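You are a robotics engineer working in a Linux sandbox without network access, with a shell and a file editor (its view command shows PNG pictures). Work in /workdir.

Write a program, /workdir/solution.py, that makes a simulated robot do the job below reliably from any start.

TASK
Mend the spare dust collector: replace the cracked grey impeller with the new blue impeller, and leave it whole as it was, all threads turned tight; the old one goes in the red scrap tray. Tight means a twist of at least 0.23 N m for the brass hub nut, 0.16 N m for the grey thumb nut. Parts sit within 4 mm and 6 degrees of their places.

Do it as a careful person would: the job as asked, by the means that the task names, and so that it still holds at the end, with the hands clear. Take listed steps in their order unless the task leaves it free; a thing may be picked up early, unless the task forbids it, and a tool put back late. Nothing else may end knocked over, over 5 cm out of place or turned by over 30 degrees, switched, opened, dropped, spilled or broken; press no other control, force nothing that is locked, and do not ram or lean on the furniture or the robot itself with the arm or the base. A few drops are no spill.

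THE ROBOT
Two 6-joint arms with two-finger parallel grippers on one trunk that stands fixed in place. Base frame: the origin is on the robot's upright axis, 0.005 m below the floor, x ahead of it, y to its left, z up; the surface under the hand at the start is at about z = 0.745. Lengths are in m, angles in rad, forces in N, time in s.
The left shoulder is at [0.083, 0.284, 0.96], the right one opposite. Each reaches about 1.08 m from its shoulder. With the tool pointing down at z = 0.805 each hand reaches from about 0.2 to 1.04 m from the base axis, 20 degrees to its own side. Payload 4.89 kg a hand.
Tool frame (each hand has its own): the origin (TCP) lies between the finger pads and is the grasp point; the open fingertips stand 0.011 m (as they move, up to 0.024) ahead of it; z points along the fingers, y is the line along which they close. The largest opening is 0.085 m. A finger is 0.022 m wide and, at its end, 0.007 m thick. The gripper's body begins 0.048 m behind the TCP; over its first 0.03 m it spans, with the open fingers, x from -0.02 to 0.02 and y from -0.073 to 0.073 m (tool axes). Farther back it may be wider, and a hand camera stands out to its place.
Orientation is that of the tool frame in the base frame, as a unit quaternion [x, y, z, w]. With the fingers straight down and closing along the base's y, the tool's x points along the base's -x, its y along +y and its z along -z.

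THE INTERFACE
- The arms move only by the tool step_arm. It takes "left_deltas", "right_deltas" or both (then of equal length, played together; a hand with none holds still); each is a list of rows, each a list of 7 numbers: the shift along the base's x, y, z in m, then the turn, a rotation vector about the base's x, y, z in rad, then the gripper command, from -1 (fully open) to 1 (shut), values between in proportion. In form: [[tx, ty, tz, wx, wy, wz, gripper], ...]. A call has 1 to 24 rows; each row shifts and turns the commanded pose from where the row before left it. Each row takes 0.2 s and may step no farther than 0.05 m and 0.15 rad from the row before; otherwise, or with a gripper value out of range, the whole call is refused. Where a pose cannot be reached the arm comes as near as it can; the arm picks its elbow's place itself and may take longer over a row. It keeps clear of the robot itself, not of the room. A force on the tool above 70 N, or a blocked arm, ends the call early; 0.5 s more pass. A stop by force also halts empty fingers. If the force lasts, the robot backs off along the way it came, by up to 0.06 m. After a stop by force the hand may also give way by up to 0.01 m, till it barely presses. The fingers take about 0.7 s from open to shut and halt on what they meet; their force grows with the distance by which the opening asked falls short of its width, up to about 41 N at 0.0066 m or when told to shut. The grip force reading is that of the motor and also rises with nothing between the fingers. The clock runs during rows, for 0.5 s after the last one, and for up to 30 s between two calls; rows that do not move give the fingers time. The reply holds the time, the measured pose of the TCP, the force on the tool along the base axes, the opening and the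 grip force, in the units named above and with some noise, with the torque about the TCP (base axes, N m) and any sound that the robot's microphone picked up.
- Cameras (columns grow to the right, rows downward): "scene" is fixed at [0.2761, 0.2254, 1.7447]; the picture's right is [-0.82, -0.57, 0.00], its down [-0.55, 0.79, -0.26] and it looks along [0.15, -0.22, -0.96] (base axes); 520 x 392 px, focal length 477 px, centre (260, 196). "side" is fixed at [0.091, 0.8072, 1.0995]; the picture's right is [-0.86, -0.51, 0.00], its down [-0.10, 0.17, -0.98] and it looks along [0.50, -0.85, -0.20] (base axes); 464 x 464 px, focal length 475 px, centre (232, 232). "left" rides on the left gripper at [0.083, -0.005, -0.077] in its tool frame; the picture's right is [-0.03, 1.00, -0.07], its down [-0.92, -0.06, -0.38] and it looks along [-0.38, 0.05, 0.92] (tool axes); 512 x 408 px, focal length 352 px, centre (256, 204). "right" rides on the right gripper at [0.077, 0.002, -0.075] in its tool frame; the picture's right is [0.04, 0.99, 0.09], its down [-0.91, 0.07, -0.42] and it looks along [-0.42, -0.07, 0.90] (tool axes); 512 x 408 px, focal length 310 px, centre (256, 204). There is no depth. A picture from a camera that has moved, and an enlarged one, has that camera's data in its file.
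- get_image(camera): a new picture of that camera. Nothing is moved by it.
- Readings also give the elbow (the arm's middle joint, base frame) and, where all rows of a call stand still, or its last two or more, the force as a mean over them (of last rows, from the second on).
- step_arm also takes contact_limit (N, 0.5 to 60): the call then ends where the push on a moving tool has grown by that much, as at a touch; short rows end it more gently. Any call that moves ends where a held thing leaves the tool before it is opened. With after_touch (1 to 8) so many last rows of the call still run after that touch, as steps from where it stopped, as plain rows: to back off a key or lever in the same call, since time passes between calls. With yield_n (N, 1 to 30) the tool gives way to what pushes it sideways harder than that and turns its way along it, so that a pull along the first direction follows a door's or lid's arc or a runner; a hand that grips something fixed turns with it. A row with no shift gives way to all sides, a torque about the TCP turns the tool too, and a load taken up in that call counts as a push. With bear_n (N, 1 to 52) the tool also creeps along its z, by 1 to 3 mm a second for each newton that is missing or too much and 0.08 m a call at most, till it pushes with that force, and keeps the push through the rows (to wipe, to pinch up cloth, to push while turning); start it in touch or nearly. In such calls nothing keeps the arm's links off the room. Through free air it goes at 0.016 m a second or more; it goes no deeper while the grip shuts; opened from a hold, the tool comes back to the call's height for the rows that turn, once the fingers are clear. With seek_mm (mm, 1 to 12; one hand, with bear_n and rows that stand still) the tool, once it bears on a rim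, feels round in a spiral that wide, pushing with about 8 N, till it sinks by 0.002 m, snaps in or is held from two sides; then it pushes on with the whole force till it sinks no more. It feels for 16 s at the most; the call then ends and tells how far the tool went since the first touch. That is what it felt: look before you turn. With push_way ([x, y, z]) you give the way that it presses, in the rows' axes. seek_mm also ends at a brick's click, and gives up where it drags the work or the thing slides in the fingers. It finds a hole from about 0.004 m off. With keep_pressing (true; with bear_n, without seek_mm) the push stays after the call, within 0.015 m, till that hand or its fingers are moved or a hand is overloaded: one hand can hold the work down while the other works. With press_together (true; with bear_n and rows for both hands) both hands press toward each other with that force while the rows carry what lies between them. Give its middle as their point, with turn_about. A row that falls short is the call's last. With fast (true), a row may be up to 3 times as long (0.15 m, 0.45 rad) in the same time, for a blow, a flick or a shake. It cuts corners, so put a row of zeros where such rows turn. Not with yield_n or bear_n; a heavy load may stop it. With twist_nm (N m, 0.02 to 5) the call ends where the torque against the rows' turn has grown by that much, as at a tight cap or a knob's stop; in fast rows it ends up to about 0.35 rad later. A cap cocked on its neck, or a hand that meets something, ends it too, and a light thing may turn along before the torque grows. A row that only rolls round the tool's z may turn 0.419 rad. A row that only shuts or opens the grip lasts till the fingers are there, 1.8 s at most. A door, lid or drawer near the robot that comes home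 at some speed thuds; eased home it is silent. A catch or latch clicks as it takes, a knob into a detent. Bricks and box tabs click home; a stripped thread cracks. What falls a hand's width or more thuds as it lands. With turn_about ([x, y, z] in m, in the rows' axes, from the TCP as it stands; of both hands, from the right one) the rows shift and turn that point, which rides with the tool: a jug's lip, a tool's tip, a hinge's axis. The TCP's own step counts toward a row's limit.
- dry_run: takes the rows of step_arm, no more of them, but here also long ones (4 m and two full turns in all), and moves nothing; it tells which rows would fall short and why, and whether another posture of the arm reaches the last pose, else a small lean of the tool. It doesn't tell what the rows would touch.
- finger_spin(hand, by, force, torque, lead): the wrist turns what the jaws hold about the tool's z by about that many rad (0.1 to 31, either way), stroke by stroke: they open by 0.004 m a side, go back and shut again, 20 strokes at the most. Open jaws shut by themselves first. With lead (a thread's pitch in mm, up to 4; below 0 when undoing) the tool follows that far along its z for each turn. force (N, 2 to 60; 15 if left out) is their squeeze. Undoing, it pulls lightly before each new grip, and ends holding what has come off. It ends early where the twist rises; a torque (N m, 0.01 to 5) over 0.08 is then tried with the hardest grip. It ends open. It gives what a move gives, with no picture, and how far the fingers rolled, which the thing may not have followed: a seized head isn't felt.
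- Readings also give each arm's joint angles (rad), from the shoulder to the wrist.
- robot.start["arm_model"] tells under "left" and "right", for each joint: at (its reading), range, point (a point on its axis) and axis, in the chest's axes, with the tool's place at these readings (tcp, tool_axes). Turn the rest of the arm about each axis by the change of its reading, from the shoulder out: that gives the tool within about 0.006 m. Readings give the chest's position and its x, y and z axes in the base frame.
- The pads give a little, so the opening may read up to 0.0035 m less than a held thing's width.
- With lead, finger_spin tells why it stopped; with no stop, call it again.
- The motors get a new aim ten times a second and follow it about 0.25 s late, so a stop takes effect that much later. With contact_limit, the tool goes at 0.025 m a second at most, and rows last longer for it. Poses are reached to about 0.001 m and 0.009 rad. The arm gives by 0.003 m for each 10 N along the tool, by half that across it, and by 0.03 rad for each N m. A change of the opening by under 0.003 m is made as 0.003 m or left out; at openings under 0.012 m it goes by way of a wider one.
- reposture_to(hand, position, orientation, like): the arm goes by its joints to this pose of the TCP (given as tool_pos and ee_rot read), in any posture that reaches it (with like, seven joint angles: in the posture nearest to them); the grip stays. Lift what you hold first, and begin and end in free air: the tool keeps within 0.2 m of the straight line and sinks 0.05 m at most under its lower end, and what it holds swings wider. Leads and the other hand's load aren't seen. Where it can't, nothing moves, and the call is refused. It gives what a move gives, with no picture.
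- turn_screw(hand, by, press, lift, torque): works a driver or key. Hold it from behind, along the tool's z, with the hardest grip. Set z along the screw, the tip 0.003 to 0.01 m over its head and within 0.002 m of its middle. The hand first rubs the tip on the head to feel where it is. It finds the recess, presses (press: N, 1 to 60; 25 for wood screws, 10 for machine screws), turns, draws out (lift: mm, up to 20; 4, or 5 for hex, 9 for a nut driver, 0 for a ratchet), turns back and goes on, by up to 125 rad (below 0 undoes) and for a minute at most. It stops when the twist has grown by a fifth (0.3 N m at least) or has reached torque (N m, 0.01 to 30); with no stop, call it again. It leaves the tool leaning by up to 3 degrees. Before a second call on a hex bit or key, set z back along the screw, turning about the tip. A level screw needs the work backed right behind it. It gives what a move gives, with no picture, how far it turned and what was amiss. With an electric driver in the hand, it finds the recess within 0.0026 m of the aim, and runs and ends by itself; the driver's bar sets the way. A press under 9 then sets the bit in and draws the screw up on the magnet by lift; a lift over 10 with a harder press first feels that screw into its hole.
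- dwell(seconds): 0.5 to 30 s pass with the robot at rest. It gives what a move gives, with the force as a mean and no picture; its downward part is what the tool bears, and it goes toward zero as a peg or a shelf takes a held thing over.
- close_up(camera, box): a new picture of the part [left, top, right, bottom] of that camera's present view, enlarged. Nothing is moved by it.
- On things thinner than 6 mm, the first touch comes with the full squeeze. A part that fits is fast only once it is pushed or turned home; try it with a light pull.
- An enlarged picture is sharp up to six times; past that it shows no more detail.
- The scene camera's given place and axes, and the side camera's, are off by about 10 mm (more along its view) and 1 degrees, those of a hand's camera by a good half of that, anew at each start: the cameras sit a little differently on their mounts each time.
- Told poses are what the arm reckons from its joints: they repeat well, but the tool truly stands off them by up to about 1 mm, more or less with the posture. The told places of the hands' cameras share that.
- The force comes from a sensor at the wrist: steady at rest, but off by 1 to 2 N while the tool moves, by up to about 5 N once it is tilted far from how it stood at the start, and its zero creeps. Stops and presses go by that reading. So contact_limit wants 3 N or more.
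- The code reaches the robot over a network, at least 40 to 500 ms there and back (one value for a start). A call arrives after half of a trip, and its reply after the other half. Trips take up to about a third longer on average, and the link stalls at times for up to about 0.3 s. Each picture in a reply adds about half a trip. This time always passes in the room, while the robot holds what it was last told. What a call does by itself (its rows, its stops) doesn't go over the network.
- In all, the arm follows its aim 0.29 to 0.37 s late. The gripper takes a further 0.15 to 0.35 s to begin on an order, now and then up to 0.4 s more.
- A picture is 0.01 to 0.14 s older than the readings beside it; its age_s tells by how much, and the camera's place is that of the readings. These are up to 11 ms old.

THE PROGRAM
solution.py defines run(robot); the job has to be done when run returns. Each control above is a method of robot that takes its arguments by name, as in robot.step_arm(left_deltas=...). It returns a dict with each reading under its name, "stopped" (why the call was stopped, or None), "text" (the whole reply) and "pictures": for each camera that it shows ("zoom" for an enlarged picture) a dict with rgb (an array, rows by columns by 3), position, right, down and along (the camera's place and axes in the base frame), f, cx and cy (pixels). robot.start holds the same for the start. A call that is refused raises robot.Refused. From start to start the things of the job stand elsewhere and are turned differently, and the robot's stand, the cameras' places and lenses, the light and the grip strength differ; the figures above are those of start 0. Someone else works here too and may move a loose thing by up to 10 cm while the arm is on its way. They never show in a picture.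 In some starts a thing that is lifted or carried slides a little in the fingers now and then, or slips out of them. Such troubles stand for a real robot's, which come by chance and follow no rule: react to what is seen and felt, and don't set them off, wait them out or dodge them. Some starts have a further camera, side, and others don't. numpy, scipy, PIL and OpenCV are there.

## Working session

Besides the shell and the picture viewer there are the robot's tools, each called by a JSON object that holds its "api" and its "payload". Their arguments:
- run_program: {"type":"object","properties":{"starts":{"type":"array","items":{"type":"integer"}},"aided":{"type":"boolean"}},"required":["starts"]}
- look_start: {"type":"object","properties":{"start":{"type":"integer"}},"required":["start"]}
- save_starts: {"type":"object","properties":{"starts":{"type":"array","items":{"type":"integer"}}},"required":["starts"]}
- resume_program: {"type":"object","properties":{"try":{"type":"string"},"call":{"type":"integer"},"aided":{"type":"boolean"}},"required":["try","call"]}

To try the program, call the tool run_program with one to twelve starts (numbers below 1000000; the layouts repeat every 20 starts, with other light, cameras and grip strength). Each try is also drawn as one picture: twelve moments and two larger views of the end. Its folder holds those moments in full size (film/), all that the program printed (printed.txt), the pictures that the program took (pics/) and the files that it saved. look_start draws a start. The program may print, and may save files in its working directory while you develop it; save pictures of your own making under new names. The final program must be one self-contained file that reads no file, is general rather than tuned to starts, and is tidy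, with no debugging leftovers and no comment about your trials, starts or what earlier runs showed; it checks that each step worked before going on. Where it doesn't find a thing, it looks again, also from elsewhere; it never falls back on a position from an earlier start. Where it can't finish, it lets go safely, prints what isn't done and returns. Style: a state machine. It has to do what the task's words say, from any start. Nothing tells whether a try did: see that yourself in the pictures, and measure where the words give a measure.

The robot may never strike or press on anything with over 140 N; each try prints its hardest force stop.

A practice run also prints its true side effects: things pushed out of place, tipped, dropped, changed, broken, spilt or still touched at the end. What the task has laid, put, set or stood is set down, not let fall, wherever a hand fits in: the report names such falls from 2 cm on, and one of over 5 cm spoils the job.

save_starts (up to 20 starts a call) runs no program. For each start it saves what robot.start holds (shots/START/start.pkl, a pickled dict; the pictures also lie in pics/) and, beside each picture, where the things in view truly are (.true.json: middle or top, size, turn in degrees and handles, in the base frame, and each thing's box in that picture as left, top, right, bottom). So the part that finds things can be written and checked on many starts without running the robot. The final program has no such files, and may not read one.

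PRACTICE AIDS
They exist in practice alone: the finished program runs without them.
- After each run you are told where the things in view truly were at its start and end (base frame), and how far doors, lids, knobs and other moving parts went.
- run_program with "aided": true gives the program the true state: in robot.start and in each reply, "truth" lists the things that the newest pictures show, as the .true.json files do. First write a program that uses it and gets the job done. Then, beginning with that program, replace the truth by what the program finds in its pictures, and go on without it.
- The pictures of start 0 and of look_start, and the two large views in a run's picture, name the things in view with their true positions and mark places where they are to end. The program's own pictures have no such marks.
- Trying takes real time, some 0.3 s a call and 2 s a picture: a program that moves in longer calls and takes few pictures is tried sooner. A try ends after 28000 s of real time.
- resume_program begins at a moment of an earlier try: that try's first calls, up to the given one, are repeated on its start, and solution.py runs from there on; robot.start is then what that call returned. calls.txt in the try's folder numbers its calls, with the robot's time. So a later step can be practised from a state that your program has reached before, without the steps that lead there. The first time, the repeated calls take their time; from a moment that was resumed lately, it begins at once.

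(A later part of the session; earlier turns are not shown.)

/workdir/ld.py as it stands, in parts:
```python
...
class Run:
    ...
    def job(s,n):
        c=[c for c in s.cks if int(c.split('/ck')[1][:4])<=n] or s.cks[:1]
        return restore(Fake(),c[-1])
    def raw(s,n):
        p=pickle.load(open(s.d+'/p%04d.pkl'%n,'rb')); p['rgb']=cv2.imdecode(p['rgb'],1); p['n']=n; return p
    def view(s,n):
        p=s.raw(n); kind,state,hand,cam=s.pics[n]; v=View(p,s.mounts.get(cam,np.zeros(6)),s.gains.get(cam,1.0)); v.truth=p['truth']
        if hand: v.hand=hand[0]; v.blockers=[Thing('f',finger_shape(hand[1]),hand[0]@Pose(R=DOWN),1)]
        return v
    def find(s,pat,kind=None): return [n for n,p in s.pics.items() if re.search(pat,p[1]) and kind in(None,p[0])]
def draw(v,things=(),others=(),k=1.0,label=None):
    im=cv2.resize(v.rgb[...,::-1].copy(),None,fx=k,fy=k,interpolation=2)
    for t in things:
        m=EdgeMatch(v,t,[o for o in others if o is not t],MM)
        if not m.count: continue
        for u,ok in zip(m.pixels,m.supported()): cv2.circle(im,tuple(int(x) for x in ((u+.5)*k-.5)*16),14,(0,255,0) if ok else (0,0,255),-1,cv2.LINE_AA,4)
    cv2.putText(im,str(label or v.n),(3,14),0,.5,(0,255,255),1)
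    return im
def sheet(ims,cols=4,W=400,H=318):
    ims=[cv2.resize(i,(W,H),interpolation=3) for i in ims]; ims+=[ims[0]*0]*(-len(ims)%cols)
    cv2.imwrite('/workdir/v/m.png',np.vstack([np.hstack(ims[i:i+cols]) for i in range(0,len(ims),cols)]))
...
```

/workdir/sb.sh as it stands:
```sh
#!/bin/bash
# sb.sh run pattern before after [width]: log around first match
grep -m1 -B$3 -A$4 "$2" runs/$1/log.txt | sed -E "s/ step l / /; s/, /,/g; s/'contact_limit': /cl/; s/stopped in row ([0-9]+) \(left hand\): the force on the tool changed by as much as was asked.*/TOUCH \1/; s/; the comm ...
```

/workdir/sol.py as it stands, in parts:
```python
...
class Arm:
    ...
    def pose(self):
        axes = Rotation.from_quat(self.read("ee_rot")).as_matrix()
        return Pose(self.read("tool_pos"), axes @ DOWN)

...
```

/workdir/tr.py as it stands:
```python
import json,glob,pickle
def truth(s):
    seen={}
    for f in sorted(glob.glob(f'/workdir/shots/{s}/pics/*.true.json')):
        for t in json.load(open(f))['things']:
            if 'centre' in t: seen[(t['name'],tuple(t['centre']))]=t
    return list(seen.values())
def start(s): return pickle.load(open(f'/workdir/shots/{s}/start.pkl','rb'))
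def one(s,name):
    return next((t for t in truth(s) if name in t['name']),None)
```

```bash
cd /workdir
for s in 65 68 71 82; do echo "=== $s"; grep -n -A60 -m1 "^STATE scrap" runs/013_start$s/log.txt | grep -E "fit|pic|Setback|STATE|T .*tray" | sed -E "s/ sc [0-9.]+//; s/ +/ /g" | cut -c1-150 | head -22; done; cat ld.py
```

```text
=== 65
399:STATE scrap scrap cracked impeller t=572 call=294 cpu=40
403- #298 pic left
405- fit scrap tray #298 dof3 [ 0.4897 -0.232 0.7305] yaw 90.3 tilt 0.0 sup 0.17 paint 0.50 share 0.78 moved [-4.8 5.5 0. ]
406- fit scrap tray #298 dof3 [ 0.5069 -0.249 0.7305] yaw 89.2 tilt 0.0 sup 0.38 paint 0.71 share 0.74 moved [0.4 0.7 0. ]
407- fit scrap tray #298 dof3 [ 0.505 -0.23 0.7305] yaw 89.8 tilt 0.0 sup 0.44 paint 0.71 share 0.75 moved [0.9 1.8 0. ]
408- fit scrap tray #298 dof3 [ 0.469 -0.2498 0.7305] yaw 90.8 tilt 0.0 sup 0.30 paint 0.50 share 0.68 moved [ 0.7 -0.1 0. ]
409- fit scrap tray #298 dof3 [ 0.4605 -0.2308 0.7305] yaw 87.2 tilt 0.0 sup 0.22 paint 0.71 share 0.63 moved [-2.6 1.1 0. ]
411- #300 pic left
413- fit scrap tray #300 dof3 [ 0.4946 -0.2403 0.7305] yaw 91.6 tilt 0.0 sup 0.16 paint 0.88 share 1.00 moved [ 0.1 -2.8 0. ]
414- fit scrap tray #300 dof3 [ 0.5073 -0.231 0.7305] yaw 88.3 tilt 0.0 sup 0.37 paint 0.88 share 1.00 moved [1.3 0.4 0. ]
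415- fit scrap tray #300 dof3 [ 0.5049 -0.2504 0.7305] yaw 90.7 tilt 0.0 sup 0.44 paint 0.88 share 1.00 moved [-1.1 -1.2 0. ]
416- fit scrap tray #300 dof3 [ 0.4704 -0.2507 0.7305] yaw 90.3 tilt 0.0 sup 0.46 paint 0.75 share 1.00 moved [ 2.7 -1.5 0. ]
417- fit scrap tray #300 dof3 [ 0.4703 -0.2327 0.7305] yaw 90.4 tilt 0.0 sup 0.47 paint 0.75 share 1.00 moved [2.6 1.2 0. ]
420- #303 pic left
422- fit scrap tray #303 dof3 [ 0.4938 -0.2379 0.7305] yaw 91.4 tilt 0.0 sup 0.32 paint 0.33 share 0.60 moved [-0.7 -0.4 0. ]
423- fit scrap tray #303 dof3 [ 0.4944 -0.342 0.7305] yaw 75.4 tilt 0.0 sup 0.42 paint 0.29 share 0.75 moved [ 1.4 -0.1 0. ]
424- fit scrap tray #303 dof3 [0.4248 0.1019 0.7305] yaw 23.7 tilt 0.0 sup 0.85 paint 0.00 share 0.49 moved [ 0.8 -0.3 0. ]
425- fit scrap tray #303 dof3 [ 0.4573 -0.335 0.7305] yaw 8.4 tilt 0.0 sup 0.36 paint 0.00 share 0.85 moved [ 2.6 -0.7 0. ]
426- fit scrap tray #303 dof3 [ 0.496 -0.3293 0.7305] yaw 8.6 tilt 0.0 sup 0.35 paint 0.29 share 0.70 moved [-2. -0.1 0. ]
429- #306 pic left
431- fit scrap tray #306 dof3 [ 0.4965 -0.2362 0.7305] yaw 90.6 tilt 0.0 sup 0.48 paint 1.00 share 0.92 moved [2. 1.3 0. ]
432- fit scrap tray #306 dof3 [ 0.4966 -0.2304 0.7305] yaw 90.7 tilt 0.0 sup 0.49 paint 1.00 share 0.96 moved [0.5 0.4 0. ]
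=== 68
434:STATE scrap scrap cracked impeller t=613 call=316 cpu=39
438- #320 pic left
440- fit scrap tray #320 dof3 [ 0.4778 -0.2978 0.7394] yaw 21.5 tilt 0.0 sup 0.43 paint 0.71 share 0.75 moved [-1.8 -1.5 0. ]
441- fit scrap tray #320 dof3 [ 0.4773 -0.3026 0.7394] yaw 19.8 tilt 0.0 sup 0.30 paint 0.71 share 0.74 moved [ 0.9 -0.1 0. ]
442- fit scrap tray #320 dof3 [ 0.461 -0.2609 0.7394] yaw 23.7 tilt 0.0 sup 0.28 paint 0.57 share 0.55 moved [ 0.2 -0.2 0. ]
443- fit scrap tray #320 dof3 [ 0.4756 -0.2811 0.7394] yaw 1.8 tilt 0.0 sup 0.33 paint 0.57 share 0.62 moved [ 1.8 -2. 0. ]
444- fit scrap tray #320 dof3 [ 0.4745 -0.2469 0.7394] yaw 3.1 tilt 0.0 sup 0.26 paint 0.67 share 0.58 moved [ 0.6 -1.9 0. ]
447- #323 pic left
449- fit scrap tray #323 dof3 [ 0.4816 -0.2943 0.7394] yaw 21.5 tilt 0.0 sup 0.50 paint 0.62 share 1.00 moved [2. 1.9 0. ]
450- fit scrap tray #323 dof3 [ 0.4848 -0.2932 0.7394] yaw 21.5 tilt 0.0 sup 0.53 paint 0.62 share 1.00 moved [ 2.1 -1.6 0. ]
451- fit scrap tray #323 dof3 [ 0.418 -0.3154 0.7394] yaw 15.0 tilt 0.0 sup 0.23 paint 0.67 share 0.73 moved [0.5 2.3 0. ]
452- fit scrap tray #323 dof3 [ 0.4477 -0.3079 0.7394] yaw 21.7 tilt 0.0 sup 0.29 paint 0.25 share 0.91 moved [ 1.5 -0.6 0. ]
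453- fit scrap tray #323 dof3 [ 0.5382 -0.2685 0.7394] yaw 21.5 tilt 0.0 sup 0.20 paint 0.50 share 0.96 moved [-1.9 2.3 0. ]
456- #326 pic left
458- fit scrap tray #326 dof3 [ 0.479 -0.2923 0.7394] yaw 21.2 tilt 0.0 sup 0.38 paint 0.20 share 0.62 moved [-0.6 4. 0. ]
459- fit scrap tray #326 dof3 [ 0.4352 -0.2594 0.7394] yaw 41.4 tilt 0.0 sup 0.34 paint 0.29 share 0.83 moved [-1. 0.1 0. ]
460- fit scrap tray #326 dof3 [ 0.4763 -0.1377 0.7394] yaw 62.7 tilt 0.0 sup 0.49 paint 0.12 share 0.81 moved [ 1. -1. 0.]
461- fit scrap tray #326 dof3 [ 0.4281 -0.3938 0.7394] yaw 5.2 tilt 0.0 sup 0.42 paint 0.12 share 0.96 moved [-0.2 -1.2 0. ]
462- fit scrap tray #326 dof3 [ 0.4953 -0.537 0.7394] yaw 4.2 tilt 0.0 sup 0.59 paint 0.00 share 1.00 moved [-0.9 -0.7 0. ]
465- #329 pic left
467- fit scrap tray #329 dof3 [ 0.4817 -0.2958 0.7394] yaw 21.4 tilt 0.0 sup 0.53 paint 1.00 share 0.67 moved [2.1 0.5 0. ]
468- fit scrap tray #329 dof3 [ 0.4716 -0.2928 0.7394] yaw 21.5 tilt 0.0 sup 0.74 paint 1.00 share 0.66 moved [-1.8 1. 0. ]
=== 71
419:STATE scrap scrap cracked impeller t=546 call=301 cpu=38
423- #305 pic left
425- fit scrap tray #305 dof3 [ 0.5061 -0.14 0.7439] yaw 28.8 tilt 0.0 sup 0.44 paint 1.00 share 0.76 moved [1.9 2.5 0. ]
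426- fit scrap tray #305 dof3 [ 0.5117 -0.1474 0.7439] yaw 30.3 tilt 0.0 sup 0.46 paint 1.00 share 0.75 moved [-1.6 0.3 0. ]
427- fit scrap tray #305 dof3 [ 0.496 -0.1576 0.7439] yaw 28.8 tilt 0.0 sup 0.31 paint 1.00 share 0.77 moved [-2.4 0. 0. ]
428- fit scrap tray #305 dof3 [ 0.4844 -0.116 0.7439] yaw 45.0 tilt 0.0 sup 0.28 paint 0.67 share 0.73 moved [-4. -3.2 0. ]
429- fit scrap tray #305 dof3 [ 0.4765 -0.0865 0.7439] yaw 29.0 tilt 0.0 sup 0.24 paint 0.57 share 0.64 moved [0.6 1.4 0. ]
431- #307 pic left
433- fit scrap tray #307 dof3 [ 0.507 -0.1412 0.7439] yaw 28.7 tilt 0.0 sup 0.60 paint 0.62 share 1.00 moved [2.8 1.2 0. ]
434- fit scrap tray #307 dof3 [ 0.5122 -0.1475 0.7439] yaw 26.8 tilt 0.0 sup 0.41 paint 0.62 share 1.00 moved [ 0.9 -0.3 0. ]
435- fit scrap tray #307 dof3 [ 0.4521 -0.1655 0.7439] yaw 10.3 tilt 0.0 sup 0.29 paint 0.50 share 0.98 moved [-1.8 1.6 0. ]
436- fit scrap tray #307 dof3 [ 0.5613 -0.1236 0.7439] yaw 16.0 tilt 0.0 sup 0.21 paint 0.50 share 1.00 moved [ 0.2 -1.4 0. ]
439- #310 pic left
441- fit scrap tray #310 dof3 [ 0.5064 -0.1436 0.7439] yaw 28.8 tilt 0.0 sup 0.39 paint 0.20 share 0.57 moved [ 2.2 -1.2 0. ]
442- fit scrap tray #310 dof3 [ 0.4878 -0.3134 0.7439] yaw 44.2 tilt 0.0 sup 0.43 paint 0.00 share 0.82 moved [1.2 0.2 0. ]
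443- fit scrap tray #310 dof3 [ 0.3877 -0.109 0.7439] yaw 9.0 tilt 0.0 sup 0.45 paint 0.00 share 1.00 moved [0.8 0.2 0. ]
444- fit scrap tray #310 dof3 [ 0.428 -0.2658 0.7439] yaw 8.9 tilt 0.0 sup 0.32 paint 0.12 share 1.00 moved [-1.3 0.5 0. ]
447- #313 pic left
449- fit scrap tray #313 dof3 [ 0.5045 -0.1369 0.7439] yaw 28.8 tilt 0.0 sup 0.56 paint 0.71 share 0.83 moved [0.3 5.6 0. ]
450- fit scrap tray #313 dof3 [ 0.4996 -0.1367 0.7439] yaw 23.8 tilt 0.0 sup 0.39 paint 0.71 share 0.81 moved [-1.2 -0.3 0. ]
451- fit scrap tray #313 dof3 [ 0.4957 -0.1133 0.7439] yaw 28.6 tilt 0.0 sup 0.43 paint 0.50 share 0.94 moved [2.3 0.6 0. ]
452- fit scrap tray #313 dof3 [0.4632 0.3469 0.7439] yaw 54.9 tilt 0.0 sup 1.00 paint 0.00 share 0.25 moved [-0.3 -0.4 0. ]
=== 82
426:STATE scrap scrap cracked impeller t=595 call=314 cpu=45
430- #318 pic left
432- fit scrap tray #318 dof3 [ 0.6037 -0.2198 0.7326] yaw 71.9 tilt 0.0 sup 0.39 paint 0.62 share 0.86 moved [-3.6 -5.7 0. ]
433- fit scrap tray #318 dof3 [ 0.5944 -0.2483 0.7326] yaw 73.5 tilt 0.0 sup 0.41 paint 0.88 share 1.00 moved [-0.2 -0.2 0. ]
434- fit scrap tray #318 dof3 [ 0.596 -0.2152 0.7326] yaw 71.9 tilt 0.0 sup 0.45 paint 0.75 share 0.88 moved [1.4 1.9 0. ]
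435- fit scrap tray #318 dof3 [ 0.616 -0.254 0.7326] yaw 72.0 tilt 0.0 sup 0.47 paint 0.62 share 1.00 moved [ 0.1 -0.1 0. ]
436- fit scrap tray #318 dof3 [ 0.5564 -0.2328 0.7326] yaw 77.6 tilt 0.0 sup 0.30 paint 0.50 share 0.94 moved [-1.4 -0.2 0. ]
439- #321 pic left
441- fit scrap tray #321 dof3 [ 0.6088 -0.2117 0.7326] yaw 72.9 tilt 0.0 sup 0.41 paint 0.88 share 1.00 moved [1.5 2.4 0. ]
442- fit scrap tray #321 dof3 [ 0.5956 -0.2205 0.7326] yaw 71.9 tilt 0.0 sup 0.51 paint 1.00 share 1.00 moved [ 1.6 -1.1 0. ]
443- fit scrap tray #321 dof3 [ 0.5877 -0.2448 0.7326] yaw 71.9 tilt 0.0 sup 0.50 paint 1.00 share 1.00 moved [-0.5 -0.1 0. ]
444- fit scrap tray #321 dof3 [ 0.6121 -0.2528 0.7326] yaw 71.8 tilt 0.0 sup 0.50 paint 1.00 share 1.00 moved [-1.3 1.5 0. ]
445- fit scrap tray #321 dof3 [ 0.6025 -0.2497 0.7326] yaw 71.7 tilt 0.0 sup 0.50 paint 1.00 share 1.00 moved [0.7 0.8 0. ]
448- #324 pic left
450- fit scrap tray #324 dof3 [ 0.6084 -0.2171 0.7326] yaw 64.6 tilt 0.0 sup 0.31 paint 0.40 share 0.50 moved [ 1.1 -3. 0. ]
451- fit scrap tray #324 dof3 [ 0.4276 -0.1892 0.7326] yaw 80.2 tilt 0.0 sup 0.50 paint 0.00 share 1.00 moved [0.5 1.4 0. ]
452- fit scrap tray #324 dof3 [0.5654 0.1291 0.7326] yaw 82.8 tilt 0.0 sup 0.28 paint 0.00 share 0.19 moved [-1.1 0.2 0. ]
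453- fit scrap tray #324 dof3 [0.4862 0.0971 0.7326] yaw 81.4 tilt 0.0 sup 0.77 paint 0.00 share 0.77 moved [ 1.1 -0.9 0. ]
454- fit scrap tray #324 dof3 [0.5203 0.1347 0.7326] yaw 81.7 tilt 0.0 sup 0.75 paint 0.00 share 0.21 moved [ 0.3 -0. 0. ]
457- #327 pic left
459- fit scrap tray #327 dof3 [ 0.6014 -0.2165 0.7326] yaw 71.7 tilt 0.0 sup 0.79 paint 1.00 share 1.00 moved [-5.9 -2.4 0. ]
462- #330 pic left
"""load pictures of a dev run with finger masks and the calibrated mount"""
import re,glob,pickle,sys,time
import numpy as np
_src=open('/workdir/sol.py').read()+open('/workdir/src/dev.py').read()
exec(compile(_src,'/workdir/solution_dev','exec'))
fit_logged=fit; fit=_fit
import tr,mont
class Fake:
    Refused=KeyError; start=tr.start(0); n=0; t=0; offline=1
class Run:
    def __init__(s,d):
        s.d='/workdir/runs/'+d; s.pics={}; last={}; state=''; s.log=open(s.d+'/log.txt').read().split('\n'); cam='left'
        for l in s.log:
            if l.startswith('STATE'): state=l[6:l.index(' t=')]
            m=re.match(r'  #(\d+) \d+ \w+ (\w) .*?(\[[-\d., ]+\]) y(\S+) t\S+ F.* g (\S+) ',l)
            if m: last[m[2]]=(Pose(eval(m[3]),yaw=np.radians(float(m[4]))),float(m[5]))
            m=re.match(r'  #(\d+) pic (\w+)',l)
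            if m:
                if m[2]!='zoom': cam=m[2]
                s.pics[int(m[1])]=(m[2],state,last.get(cam[0]),cam)
        s.cks=sorted(glob.glob(s.d+'/ck*.pkl'))
        s.mounts={a.side:a.mount for a in s.job(99999).arms} if s.cks else {}
        s.gains={a.side:getattr(a,"gains",1.0) for a in s.job(99999).arms} if s.cks else {}
    def job(s,n):
        c=[c for c in s.cks if int(c.split('/ck')[1][:4])<=n] or s.cks[:1]
        return restore(Fake(),c[-1])
    def raw(s,n):
        p=pickle.load(open(s.d+'/p%04d.pkl'%n,'rb')); p['rgb']=cv2.imdecode(p['rgb'],1); p['n']=n; return p
    def view(s,n):
        p=s.raw(n); kind,state,hand,cam=s.pics[n]; v=View(p,s.mounts.get(cam,np.zeros(6)),s.gains.get(cam,1.0)); v.truth=p['truth']
        if hand: v.hand=hand[0]; v.blockers=[Thing('f',finger_shape(hand[1]),hand[0]@Pose(R=DOWN),1)]
        return v
    def find(s,pat,kind=None): return [n for n,p in s.pics.items() if re.search(pat,p[1]) and kind in(None,p[0])]
def draw(v,things=(),others=(),k=1.0,label=None):
    im=cv2.resize(v.rgb[...,::-1].copy(),None,fx=k,fy=k,interpolation=2)
    for t in things:
        m=EdgeMatch(v,t,[o for o in others if o is not t],MM)
        if not m.count: continue
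        for u,ok in zip(m.pixels,m.supported()): cv2.circle(im,tuple(int(x) for x in ((u+.5)*k-.5)*16),14,(0,255,0) if ok else (0,0,255),-1,cv2.LINE_AA,4)
    cv2.putText(im,str(label or v.n),(3,14),0,.5,(0,255,255),1)
    return im
def sheet(ims,cols=4,W=400,H=318):
    ims=[cv2.resize(i,(W,H),interpolation=3) for i in ims]; ims+=[ims[0]*0]*(-len(ims)%cols)
    cv2.imwrite('/workdir/v/m.png',np.vstack([np.hstack(ims[i:i+cols]) for i in range(0,len(ims),cols)]))
def th(t,s): return Thing(t.name,t.shape,s.pose,s.scale)
def S(s): return 'None' if s is None else '%s yaw %.2f tilt %.1f sc %.3f sup %.2f paint %.2f share %.2f'%(s.pose.p,np.degrees(s.pose.yaw),np.degrees(s.pose.tilt),s.scale,s.support,s.paint,s.share)
```

```bash
cd /workdir && cat > t23.py <<'E'
from ld import *
ims=[]
for s in (65,68,71,82,80,75):
    R=Run('013_start%d'%s); ns=R.find('^scrap')[:2]; job=R.job(ns[0])
    print(s, job.tray.pose.p, job.tray.scale, [(t['name'],t.get('size')) for t in R.raw(ns[0])['truth'] if 'tray' in t['name']])
    for n in (ns+ns)[:2]: ims.append(draw(R.view(n),[job.tray],label='%d/%d'%(s,n)))
sheet(ims)
for s in range(20): print(s,[(t.get('size')) for t in tr.truth(s) if 'tray' in t['name']] if isinstance(tr.truth(s),list) else '')
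E
python3 t23.py
```

```text
65 [ 0.4945 -0.2375  0.7305] 1.0443037446541121 [('red scrap tray', [0.14, 0.14]), ('red scrap tray', [0.149, 0.149, 0.032])]
68 [ 0.4796 -0.2963  0.7394] 1.0683360167696505 [('red scrap tray', [0.155, 0.155]), ('red scrap tray', [0.165, 0.165, 0.029])]
71 [ 0.5042 -0.1424  0.7439] 1.0198501846458339 [('red scrap tray', [0.146, 0.146]), ('red scrap tray', [0.155, 0.155, 0.028])]
82 [ 0.6073 -0.2141  0.7326] 0.7925708837147001 [('red scrap tray', [0.145, 0.145]), ('red scrap tray', [0.155, 0.155, 0.029])]
80 [ 0.4947 -0.1718  0.7451] 0.9483096154430244 [('red scrap tray', [0.14, 0.14]), ('red scrap tray', [0.149, 0.149, 0.031])]
75 [ 0.904  -0.131   0.7372] 0.7974681786344021 [('red scrap tray', [0.15, 0.15]), ('red scrap tray', [0.161, 0.161, 0.032])]
0 [[0.149, 0.149, 0.031]]
1 [[0.155, 0.155, 0.032]]
2 [[0.155, 0.155, 0.029]]
3 [[0.155, 0.155, 0.032]]
4 [[0.158, 0.158, 0.03]]
5 [[0.149, 0.149, 0.032]]
6 [[0.16, 0.16, 0.029]]
7 [[0.161, 0.161, 0.031]]
8 [[0.165, 0.165, 0.029]]
9 [[0.158, 0.158, 0.029]]
10 [[0.168, 0.168, 0.031]]
11 [[0.155, 0.155, 0.028]]
12 [[0.158, 0.158, 0.03]]
13 [[0.151, 0.151, 0.03]]
14 [[0.169, 0.169, 0.028]]
15 []
16 [[0.162, 0.162, 0.029]]
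17 [[0.151, 0.151, 0.028]]
18 [[0.169, 0.169, 0.028]]
19 [[0.155, 0.155, 0.029]]
```

View /workdir/v/m.png

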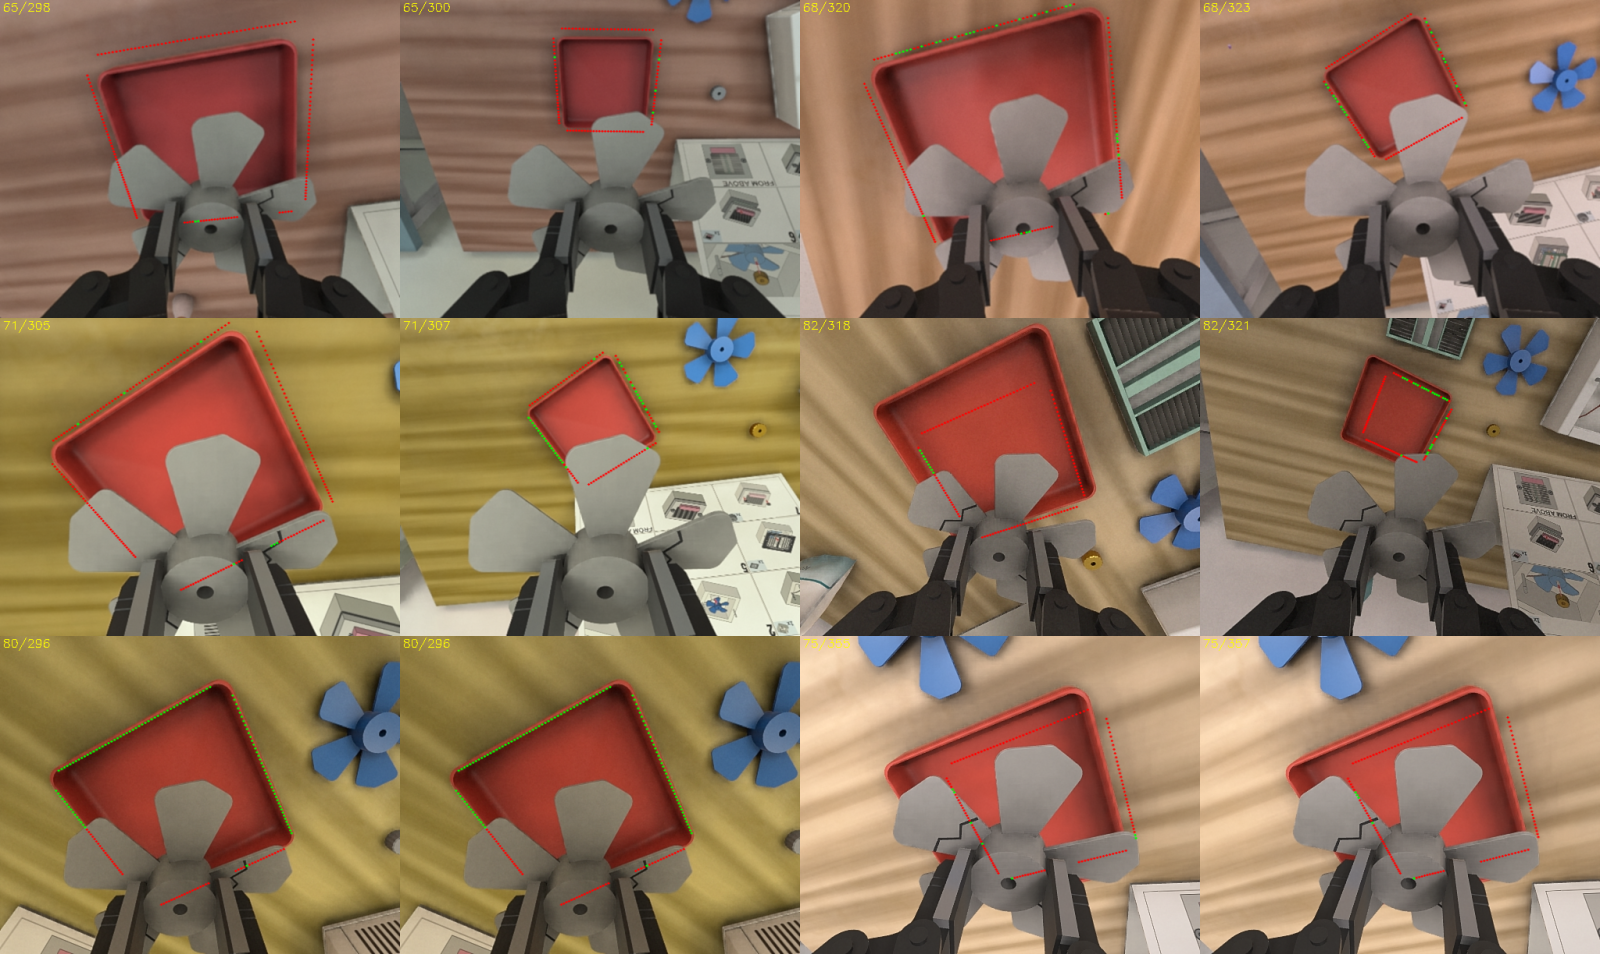

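```bash
cd /workdir
./sb.sh 013_start65 "Setback: the fingers met something above the cracked" 22 42 165
```

```text
 fit case #372 dof3 [0.4291 0.1404 0.7305] yaw -66.2 tilt 0.0 sup 0.68 paint 0.71 share 1.00 moved [-1.2 2.3 0. ]
 fit case #372 dof3 [0.422 0.1564 0.7305] yaw -66.3 tilt 0.0 sup 0.54 paint 0.64 share 0.99 moved [ 0.2 -1.4 0. ]
 fit case #372 dof3 [0.4653 0.1353 0.7305] yaw -66.2 tilt 0.0 sup 0.46 paint 0.64 share 1.00 moved [1.2 0.1 0. ]
 #373 688 n5 d[-0.2,-0.5,-160.0] w0.00 [0.4369,0.1233,0.9353] y9.6 t0.3 F [-0.4,0.4,-0.2] T [-0.08,-0.01,0.01] g 0.0444 0.0 
 #374 pic left
 fit case #374 dof3 [0.4369 0.1229 0.7305] yaw -66.2 tilt 0.0 sup 0.82 paint 1.00 share 0.90 moved [0. 0.2 0. ]
 #375 689 n1 d[0.0,0.0,0.0] w0.30 [0.4369,0.1233,0.9355] y27.4 t0.3 F [-0.8,0.0,-0.5] T [-0.03,-0.09,0.0] g 0.0444 0.1 
 #376 692 n10 d[-126.8,-422.8,-64.8] w-0.68 [0.3166,-0.2772,0.8736] y-9.2 t0.3 F [-1.1,0.0,-0.5] T [-0.02,-0.15,-0.01] g 0.0444 0.0 left hand out of reach,approached
 #377 693 n2 d[0.0,0.0,0.0] w-0.00 [0.317,-0.2768,0.8737] y-9.2 t0.2 F [-0.7,0.5,-0.6] T [-0.08,-0.08,-0.01] g 0.0444 0.1 
 #378 pic left
 T cracked grey impeller [0.311,-0.303,0.742] -67.0 0 [0.731,0.753]
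 fit cracked impeller #378 dof3 [ 0.3103 -0.2996 0.7305] yaw -66.2 tilt 0.0 sup 0.95 paint 1.00 share 1.00 moved [0.1 0.6 0. ]
STATE pick_up scrap cracked impeller t=693 call=378 cpu=46
 #379 695 n3 d[0.2,0.5,-70.1] w0.00 [0.3173,-0.277,0.804] y-9.2 t0.2 F [-0.8,0.0,-0.6] T [-0.04,-0.1,0.01] g 0.0444 0.1 
 #380 pic left
 fit cracked impeller #380 dof3 [ 0.3104 -0.2996 0.7305] yaw -66.3 tilt 0.0 sup 0.84 paint 1.00 share 0.92 moved [ 0.1 -0. 0. ]
 #381 696 n1 d[0.1,-0.0,-35.2] w-0.00 [0.3167,-0.2777,0.7734] y-9.2 t0.5 F [-3.4,-0.8,10.6] T [-0.32,0.06,-0.02] g 0.0452 2.6 
 #382 697 n2 d[-4.4,-15.3,5.0] w-0.15 [0.3133,-0.2922,0.7742] y-17.8 t0.5 F [-0.2,1.3,1.5] T [-0.16,-0.14,0.02] g 0.0444 0.1 
 #383 698 n1 d[-2.0,-5.2,4.4] w-0.04 [0.3107,-0.2973,0.778] y-20.0 t0.3 F [-1.1,0.0,-1.4] T [-0.02,-0.12,-0.01] g 0.0444 0.1 
 #384 699 n1 d[-0.2,-1.6,1.7] w-0.02 [0.3101,-0.2987,0.7799] y-21.3 t0.3 F [-0.9,0.3,-0.8] T [-0.06,-0.12,-0.01] g 0.0444 0.0 
 #385 700 n1 d[0.2,-0.6,0.4] w0.00 [0.3104,-0.2997,0.7802] y-21.3 t0.5 F [-0.4,0.2,-0.9] T [-0.07,-0.02,0.0] g 0.0444 0.1 
 #386 701 n4 d[0.0,0.0,-14.8] w-0.00 {cl3.0} [0.3109,-0.3001,0.7742] y-21.2 t0.4 F [-0.7,-0.4,-0.6] T [0.03,-0.08,-0.01] g 0.0444 0.0 TOUCH 4
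Setback: the fingers met something above the cracked impeller
STATE recover scrap cracked impeller t=701 call=386 cpu=46
 #387 704 n11 d[0.3,0.0,40.0] w0.00 {cl8} [0.3112,-0.2993,0.8136] y-21.2 t0.3 F [-0.3,0.0,-0.7] T [-0.03,-0.03,-0.01] g 0.0444 0.1 
STATE inspect scrap cracked impeller t=704 call=387 cpu=46
 #388 705 n2 d[0.0,0.0,65.2] w0.00 [0.3107,-0.2991,0.865] y-21.2 t0.3 F [-0.8,-0.2,-1.0] T [0.02,-0.11,-0.02] g 0.0444 0.1 left hand out of reach,approached as far a
 #389 706 n1 d[0.0,0.0,0.0] w-0.30 [0.3108,-0.2992,0.8651] y-30.6 t0.3 F [-0.8,0.0,-1.3] T [-0.03,-0.09,-0.02] g 0.0444 0.1 left hand out of reach,approached as far 
 #390 709 n12 d[125.7,423.0,231.2] w0.67 [0.4365,0.1239,1.0968] y8.3 t0.3 F [-0.8,-0.5,-1.2] T [0.04,-0.13,0.0] g 0.0444 0.1 
 #391 710 n2 d[0.0,0.0,0.0] w-0.00 [0.4367,0.1241,1.0966] y8.3 t0.1 F [-1.0,-0.5,-1.1] T [0.04,-0.16,-0.02] g 0.0444 0.0 
 #392 pic left
 fit case #392 dof3 [0.4372 0.1231 0.7305] yaw -66.3 tilt 0.0 sup 0.96 paint 1.00 share 1.00 moved [0.4 0.2 0. ]
 fit case #392 dof3 [0.4372 0.1231 0.7305] yaw -66.3 tilt 0.0 sup 0.96 paint 1.00 share 1.00 moved [ 1.7 -1.1 0. ]
 fit case #392 dof3 [0.4295 0.1407 0.7305] yaw -66.2 tilt 0.0 sup 0.74 paint 0.71 share 1.00 moved [-0.4 2.4 0. ]
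 fit case #392 dof3 [0.445 0.1054 0.7305] yaw -66.3 tilt 0.0 sup 0.68 paint 0.57 share 1.00 moved [ 1.1 -1.9 0. ]
 fit case #392 dof3 [0.4223 0.1571 0.7305] yaw -66.3 tilt 0.0 sup 0.54 paint 0.64 share 0.98 moved [0.9 2. 0. ]
 #393 712 n5 d[0.4,0.2,-160.0] w0.00 [0.4372,0.1238,0.9371] y8.3 t0.3 F [-0.8,0.2,-0.7] T [-0.04,-0.1,-0.01] g 0.0444 0.1 
 #394 pic left
 fit case #394 dof3 [0.4371 0.1233 0.7305] yaw -66.2 tilt 0.0 sup 0.84 paint 1.00 share 0.90 moved [-0.1 0.2 0. ]
 #395 714 n1 d[0.0,0.0,0.0] w0.00 [0.4372,0.1239,0.937] y8.3 t0.4 F [-0.8,0.0,-0.8] T [-0.01,-0.11,-0.01] g 0.0853 0.1 
 #396 716 n2 d[0.0,0.0,0.0] w0.70 [0.4373,0.1238,0.9371] y48.5 t0.3 F [-0.7,-0.2,-0.4] T [-0.01,-0.11,0.0] g 0.0853 0.1 
 #397 718 n11 d[-146.8,-422.7,80.0] w-0.70 [0.303,-0.2631,1.0099] y11.8 t0.5 F [-0.6,0.2,-0.9] T [-0.04,-0.07,0.02] g 0.0853 0.0 left hand out of reach,approached as
 #398 720 n2 d[0.0,0.0,0.0] w0.00 [0.3033,-0.2628,1.0101] y11.9 t0.3 F [-0.6,0.1,-1.1] T [-0.02,-0.07,0.0] g 0.0853 0.2 
 #399 pic left
 T cracked grey impeller [0.303,-0.317,0.742] -74.0 0 [0.731,0.753]
 #400 721 n2 d[-0.0,70.0,-50.0] w-0.00 [0.3029,-0.1922,0.9606] y12.0 t0.5 F [-1.2,-0.2,-0.6] T [0.01,-0.14,0.01] g 0.0853 0.1 
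 #401 722 n2 d[0.0,0.0,0.0] w0.00 [0.3028,-0.1924,0.9605] y11.9 t0.3 F [-0.9,0.2,-0.9] T [-0.04,-0.11,0.02] g 0.0853 0.0 
 #402 pic left
 #403 724 n4 d[0.0,-140.0,40.0] w-0.00 [0.3028,-0.2618,0.9803] y11.9 t0.3 F [-1.0,0.0,-0.7] T [-0.01,-0.11,-0.02] g 0.0853 0.0 left hand out of reach,approached as f
 #404 725 n2 d[0.0,0.0,0.0] w0.00 [0.3029,-0.2619,0.9805] y11.9 t0.3 F [-0.9,0.0,-0.8] T [-0.02,-0.12,-0.02] g 0.0853 0.0 
 #405 pic left
 fit cracked impeller #399 dof6 [ 0.3024 -0.3147 0.7314] yaw -1.7 tilt 0.3 sup 0.75 paint 0.89 share 1.00 moved [-1.9 0.5 0.9]
 fit cracked impeller #399 dof6 [ 0.2806 -0.3113 0.7505] yaw 63.7 tilt 35.4 sup 0.27 paint 0.78 share 1.00 moved [-5. -0.3 19.9]
 fit cracked impeller #399 dof6 [ 0.3364 -0.3137 0.7406] yaw 45.5 tilt 8.1 sup 0.26 paint 0.56 share 1.00 moved [-3.2 1.4 10. ]
 fit cracked impeller #399 dof6 [ 0.3023 -0.3147 0.7316] yaw -1.7 tilt 0.2 sup 0.75 paint 0.89 share 1.00 moved [ 4.4 -1.6 -18.9]
 fit cracked impeller #399 dof6 [ 0.2704 -0.2896 0.7508] yaw 17.3 tilt 8.6 sup 0.26 paint 0.61 share 1.00 moved [-0.5 -1.4 0.3]
 fit cracked impeller #399 dof6 [ 0.3294 -0.3089 0.7423] yaw 36.8 tilt 30.1 sup 0.30 paint 0.72 share 1.00 moved [ 4.5 0. -8.3]
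 fit cracked impeller #399 dof6 [ 0.2969 -0.3128 0.7549] yaw -2.1 tilt 5.0 sup 0.51 paint 0.89 share 1.00 moved [ 3.3 -1.8 -15.6]
 fit cracked impeller #399 dof6 [ 0.2813 -0.3263 0.7658] yaw 50.9 tilt 33.2 sup 0.28 paint 0.72 share 1.00 moved [ 2.3 -0.8 -4.8]
 fit cracked impeller #399 dof6 [ 0.329 -0.1242 0.7694] yaw 3.7 tilt 6.2 sup 0.53 paint 0.00 share 1.00 moved [ 0.1 2.2 -1.1]
 fit cracked impeller #399 dof6 [ 0.2937 -0.3125 0.7659] yaw 70.2 tilt 4.3 sup 0.47 paint 0.89 share 1.00 moved [ 6.5 0.6 -24.6]
 fit cracked impeller #399 dof6 [ 0.2676 -0.3971 0.8067] yaw 66.1 tilt 26.8 sup 0.17 paint 0.71 share 0.91 moved [-3. 1. 16.2]
 fit cracked impeller #399 dof6 [ 0.271 -0.3173 0.8083] yaw 51.1 tilt 34.0 sup 0.24 paint 0.61 share 1.00 moved [-3.8 6.1 17.7]
 fit cracked impeller #399 dof6 [ 0.2875 -0.3115 0.7866] yaw 69.6 tilt 8.9 sup 0.41 paint 0.83 share 1.00 moved [ 6.7 -0.5 -23.9]
 fit cracked impeller #399 dof6 [ 0.2704 -0.4075 0.8171] yaw 61.8 tilt 20.6 sup 0.15 paint 0.71 share 0.90 moved [-4.3 1. 6.5]
```

```bash
cd /workdir && ./sb.sh 013_start68 "Setback: the fingers did not close" 18 1 165; echo; ./sb.sh 013_start71 "Setback: the fingers did not close" 12 1 165; echo; ./sb.sh 013_start80 "Setback: the fingers did not close" 10 1 165
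```

```text
 fit case #498 dof3 [0.7602 0.1987 0.7394] yaw -1.2 tilt 0.0 sup 0.43 paint 0.30 share 0.77 moved [ 4.5 -3.1 0. ]
 fit case #498 dof3 [0.5282 0.155 0.7394] yaw -87.7 tilt 0.0 sup 0.39 paint 0.50 share 1.00 moved [1.4 0.7 0. ]
 #499 858 n5 d[0.0,-0.1,-160.0] w0.00 [0.4731,0.1529,0.9593] y-0.5 t0.3 F [0.4,-0.6,0.7] T [0.06,0.06,-0.02] g 0.0444 0.1 
 #500 pic left
 fit case #500 dof3 [0.4734 0.1531 0.7394] yaw -87.6 tilt 0.0 sup 0.83 paint 1.00 share 0.89 moved [-0.1 0.3 0. ]
 #501 860 n7 d[-112.9,-243.0,-65.5] w-0.74 [0.3603,-0.0902,0.8933] y-42.6 t0.3 F [0.9,-0.5,0.7] T [0.07,0.14,-0.02] g 0.0444 0.0 
 #502 861 n2 d[0.0,0.0,0.0] w0.00 [0.3607,-0.0898,0.8935] y-42.5 t0.1 F [0.8,-0.2,0.6] T [0.01,0.13,-0.03] g 0.0444 0.1 
 #503 pic left
 fit cracked impeller #503 dof3 [ 0.3604 -0.0902 0.7394] yaw -93.8 tilt 0.0 sup 0.94 paint 1.00 share 1.00 moved [-0.2 0. 0. ]
STATE pick_up scrap cracked impeller t=861 call=503 cpu=49
 #504 863 n3 d[-0.1,-0.1,-69.4] w-0.11 [0.3608,-0.0897,0.8236] y-49.0 t0.3 F [0.7,-0.2,1.0] T [0.01,0.11,-0.01] g 0.0444 0.1 
 #505 pic left
 fit cracked impeller #505 dof3 [ 0.3604 -0.0903 0.7394] yaw -93.9 tilt 0.0 sup 0.88 paint 1.00 share 0.95 moved [-0. -0. 0.]
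 #506 864 n1 d[-0.0,-0.0,-35.3] w-0.00 [0.3601,-0.0895,0.7884] y-49.0 t0.3 F [0.3,-0.2,0.7] T [0.01,0.04,-0.02] g 0.0444 0.0 
 #507 865 n1 d[0.2,-0.5,0.5] w0.00 [0.3608,-0.0904,0.7896] y-49.0 t0.3 F [0.7,-0.4,1.0] T [0.04,0.11,-0.03] g 0.0444 0.1 
 #508 866 n4 d[0.0,0.0,-14.7] w0.00 {cl3.0} [0.3607,-0.0905,0.7749] y-49.0 t0.3 F [0.6,-0.1,1.1] T [0.0,0.08,-0.03] g 0.0444 0.2 
 #509 867 n1 d[0.0,0.0,0.0] w0.00 [0.3607,-0.0906,0.7747] y-49.0 t0.3 F [0.6,-0.2,0.9] T [0.01,0.09,-0.03] g 0.0444 0.0 
 #510 868 n1 d[0.0,0.0,0.0] w0.00 [0.3607,-0.0905,0.7747] y-49.0 t0.3 F [0.8,-0.3,1.3] T [0.02,0.11,-0.02] g 0.0 66.9 
Setback: the fingers did not close on the cracked impeller
STATE recover scrap cracked impeller t=868 call=510 cpu=49

STATE pick_up scrap cracked impeller t=631 call=351 cpu=42
 #352 632 n2 d[0.6,-0.3,-70.1] w-0.20 [0.7797,0.4196,0.8281] y-1.7 t0.3 F [-0.6,1.1,0.9] T [-0.17,-0.08,0.0] g 0.0448 0.1 
 #353 633 n2 d[0.0,0.0,0.0] w-0.00 [0.7796,0.4195,0.8286] y-1.6 t0.2 F [-0.4,1.0,0.9] T [-0.15,-0.05,0.0] g 0.0448 0.1 
 #354 pic left
 fit cracked impeller #354 dof3 [0.7795 0.4204 0.7439] yaw -46.9 tilt 0.0 sup 0.86 paint 1.00 share 0.95 moved [-0.6 0.1 0. ]
 #355 634 n1 d[-0.6,0.1,-35.1] w-0.00 [0.7793,0.4191,0.7939] y-1.7 t0.2 F [-0.5,0.7,1.0] T [-0.1,-0.07,0.02] g 0.0448 0.0 
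 #356 635 n1 d[0.1,0.9,0.1] w-0.00 [0.7787,0.4206,0.7932] y-2.2 t0.2 F [-0.3,0.2,0.8] T [-0.01,-0.04,0.01] g 0.0448 0.0 
 #357 636 n1 d[0.5,-0.2,0.6] w0.00 [0.7798,0.4208,0.7941] y-1.6 t0.4 F [-0.5,0.4,0.9] T [-0.06,-0.07,0.0] g 0.0448 0.0 
 #358 638 n4 d[0.0,0.0,-14.9] w-0.00 {cl3.0} [0.7801,0.4208,0.779] y-1.7 t0.4 F [0.2,0.1,1.6] T [-0.02,0.04,0.01] g 0.0448 0.1 
 #359 638 n1 d[0.0,0.0,0.0] w0.00 [0.7802,0.4209,0.7792] y-1.7 t0.4 F [0.3,0.3,1.3] T [-0.05,0.05,0.01] g 0.0448 0.0 
 #360 639 n1 d[-0.5,-0.4,-0.1] w-0.00 [0.7792,0.4206,0.7793] y-2.2 t0.2 F [0.1,0.4,1.0] T [-0.05,0.03,0.01] g 0.0448 0.1 
 #361 641 n1 d[0.0,0.0,0.0] w0.00 [0.7793,0.4206,0.7793] y-2.2 t0.2 F [0.4,0.2,1.1] T [-0.02,0.07,0.01] g 0.0 61.4 
Setback: the fingers did not close on the cracked impeller
STATE recover scrap cracked impeller t=641 call=361 cpu=42

 #333 pic left
 fit hub nut #333 dof3 [0.3715 0.1112 0.7451] yaw 19.6 tilt 0.0 sup 0.92 paint 1.00 share 1.00 moved [0.3 0.6 0. ]
STATE pick_up fit hub nut t=684 call=333 cpu=43
 #334 686 n2 d[0.3,0.6,-25.0] w0.00 [0.3714,0.1115,0.8225] y4.1 t0.3 F [-0.5,0.4,0.2] T [-0.06,-0.04,0.01] g 0.0333 0.0 
 #335 pic left
 fit hub nut #335 dof3 [0.3716 0.111 0.7451] yaw 19.6 tilt 0.0 sup 0.95 paint 1.00 share 1.00 moved [ 0.1 -0.2 0. ]
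 #336 688 n1 d[0.1,-0.2,-37.9] w0.00 [0.3715,0.1112,0.7847] y4.1 t0.2 F [-0.3,0.4,0.5] T [-0.05,-0.05,0.03] g 0.0333 0.0 
 #337 690 n4 d[0.0,0.0,-12.1] w0.00 {cl3.0} [0.3715,0.1107,0.773] y4.1 t0.3 F [-0.1,0.7,0.0] T [-0.09,-0.01,0.02] g 0.0333 0.0 
 #338 691 n1 d[0.0,0.0,0.0] w0.00 [0.3714,0.1108,0.773] y4.1 t0.3 F [-0.1,0.7,0.4] T [-0.09,-0.01,0.01] g 0.0333 0.1 
 #339 692 n1 d[0.0,0.0,0.0] w0.00 [0.3714,0.1108,0.773] y4.6 t0.3 F [0.0,0.8,0.2] T [-0.11,0.01,0.02] g 0.0 39.2 
Setback: the fingers did not close on the hub nut
STATE recover fit hub nut t=692 call=339 cpu=43
```

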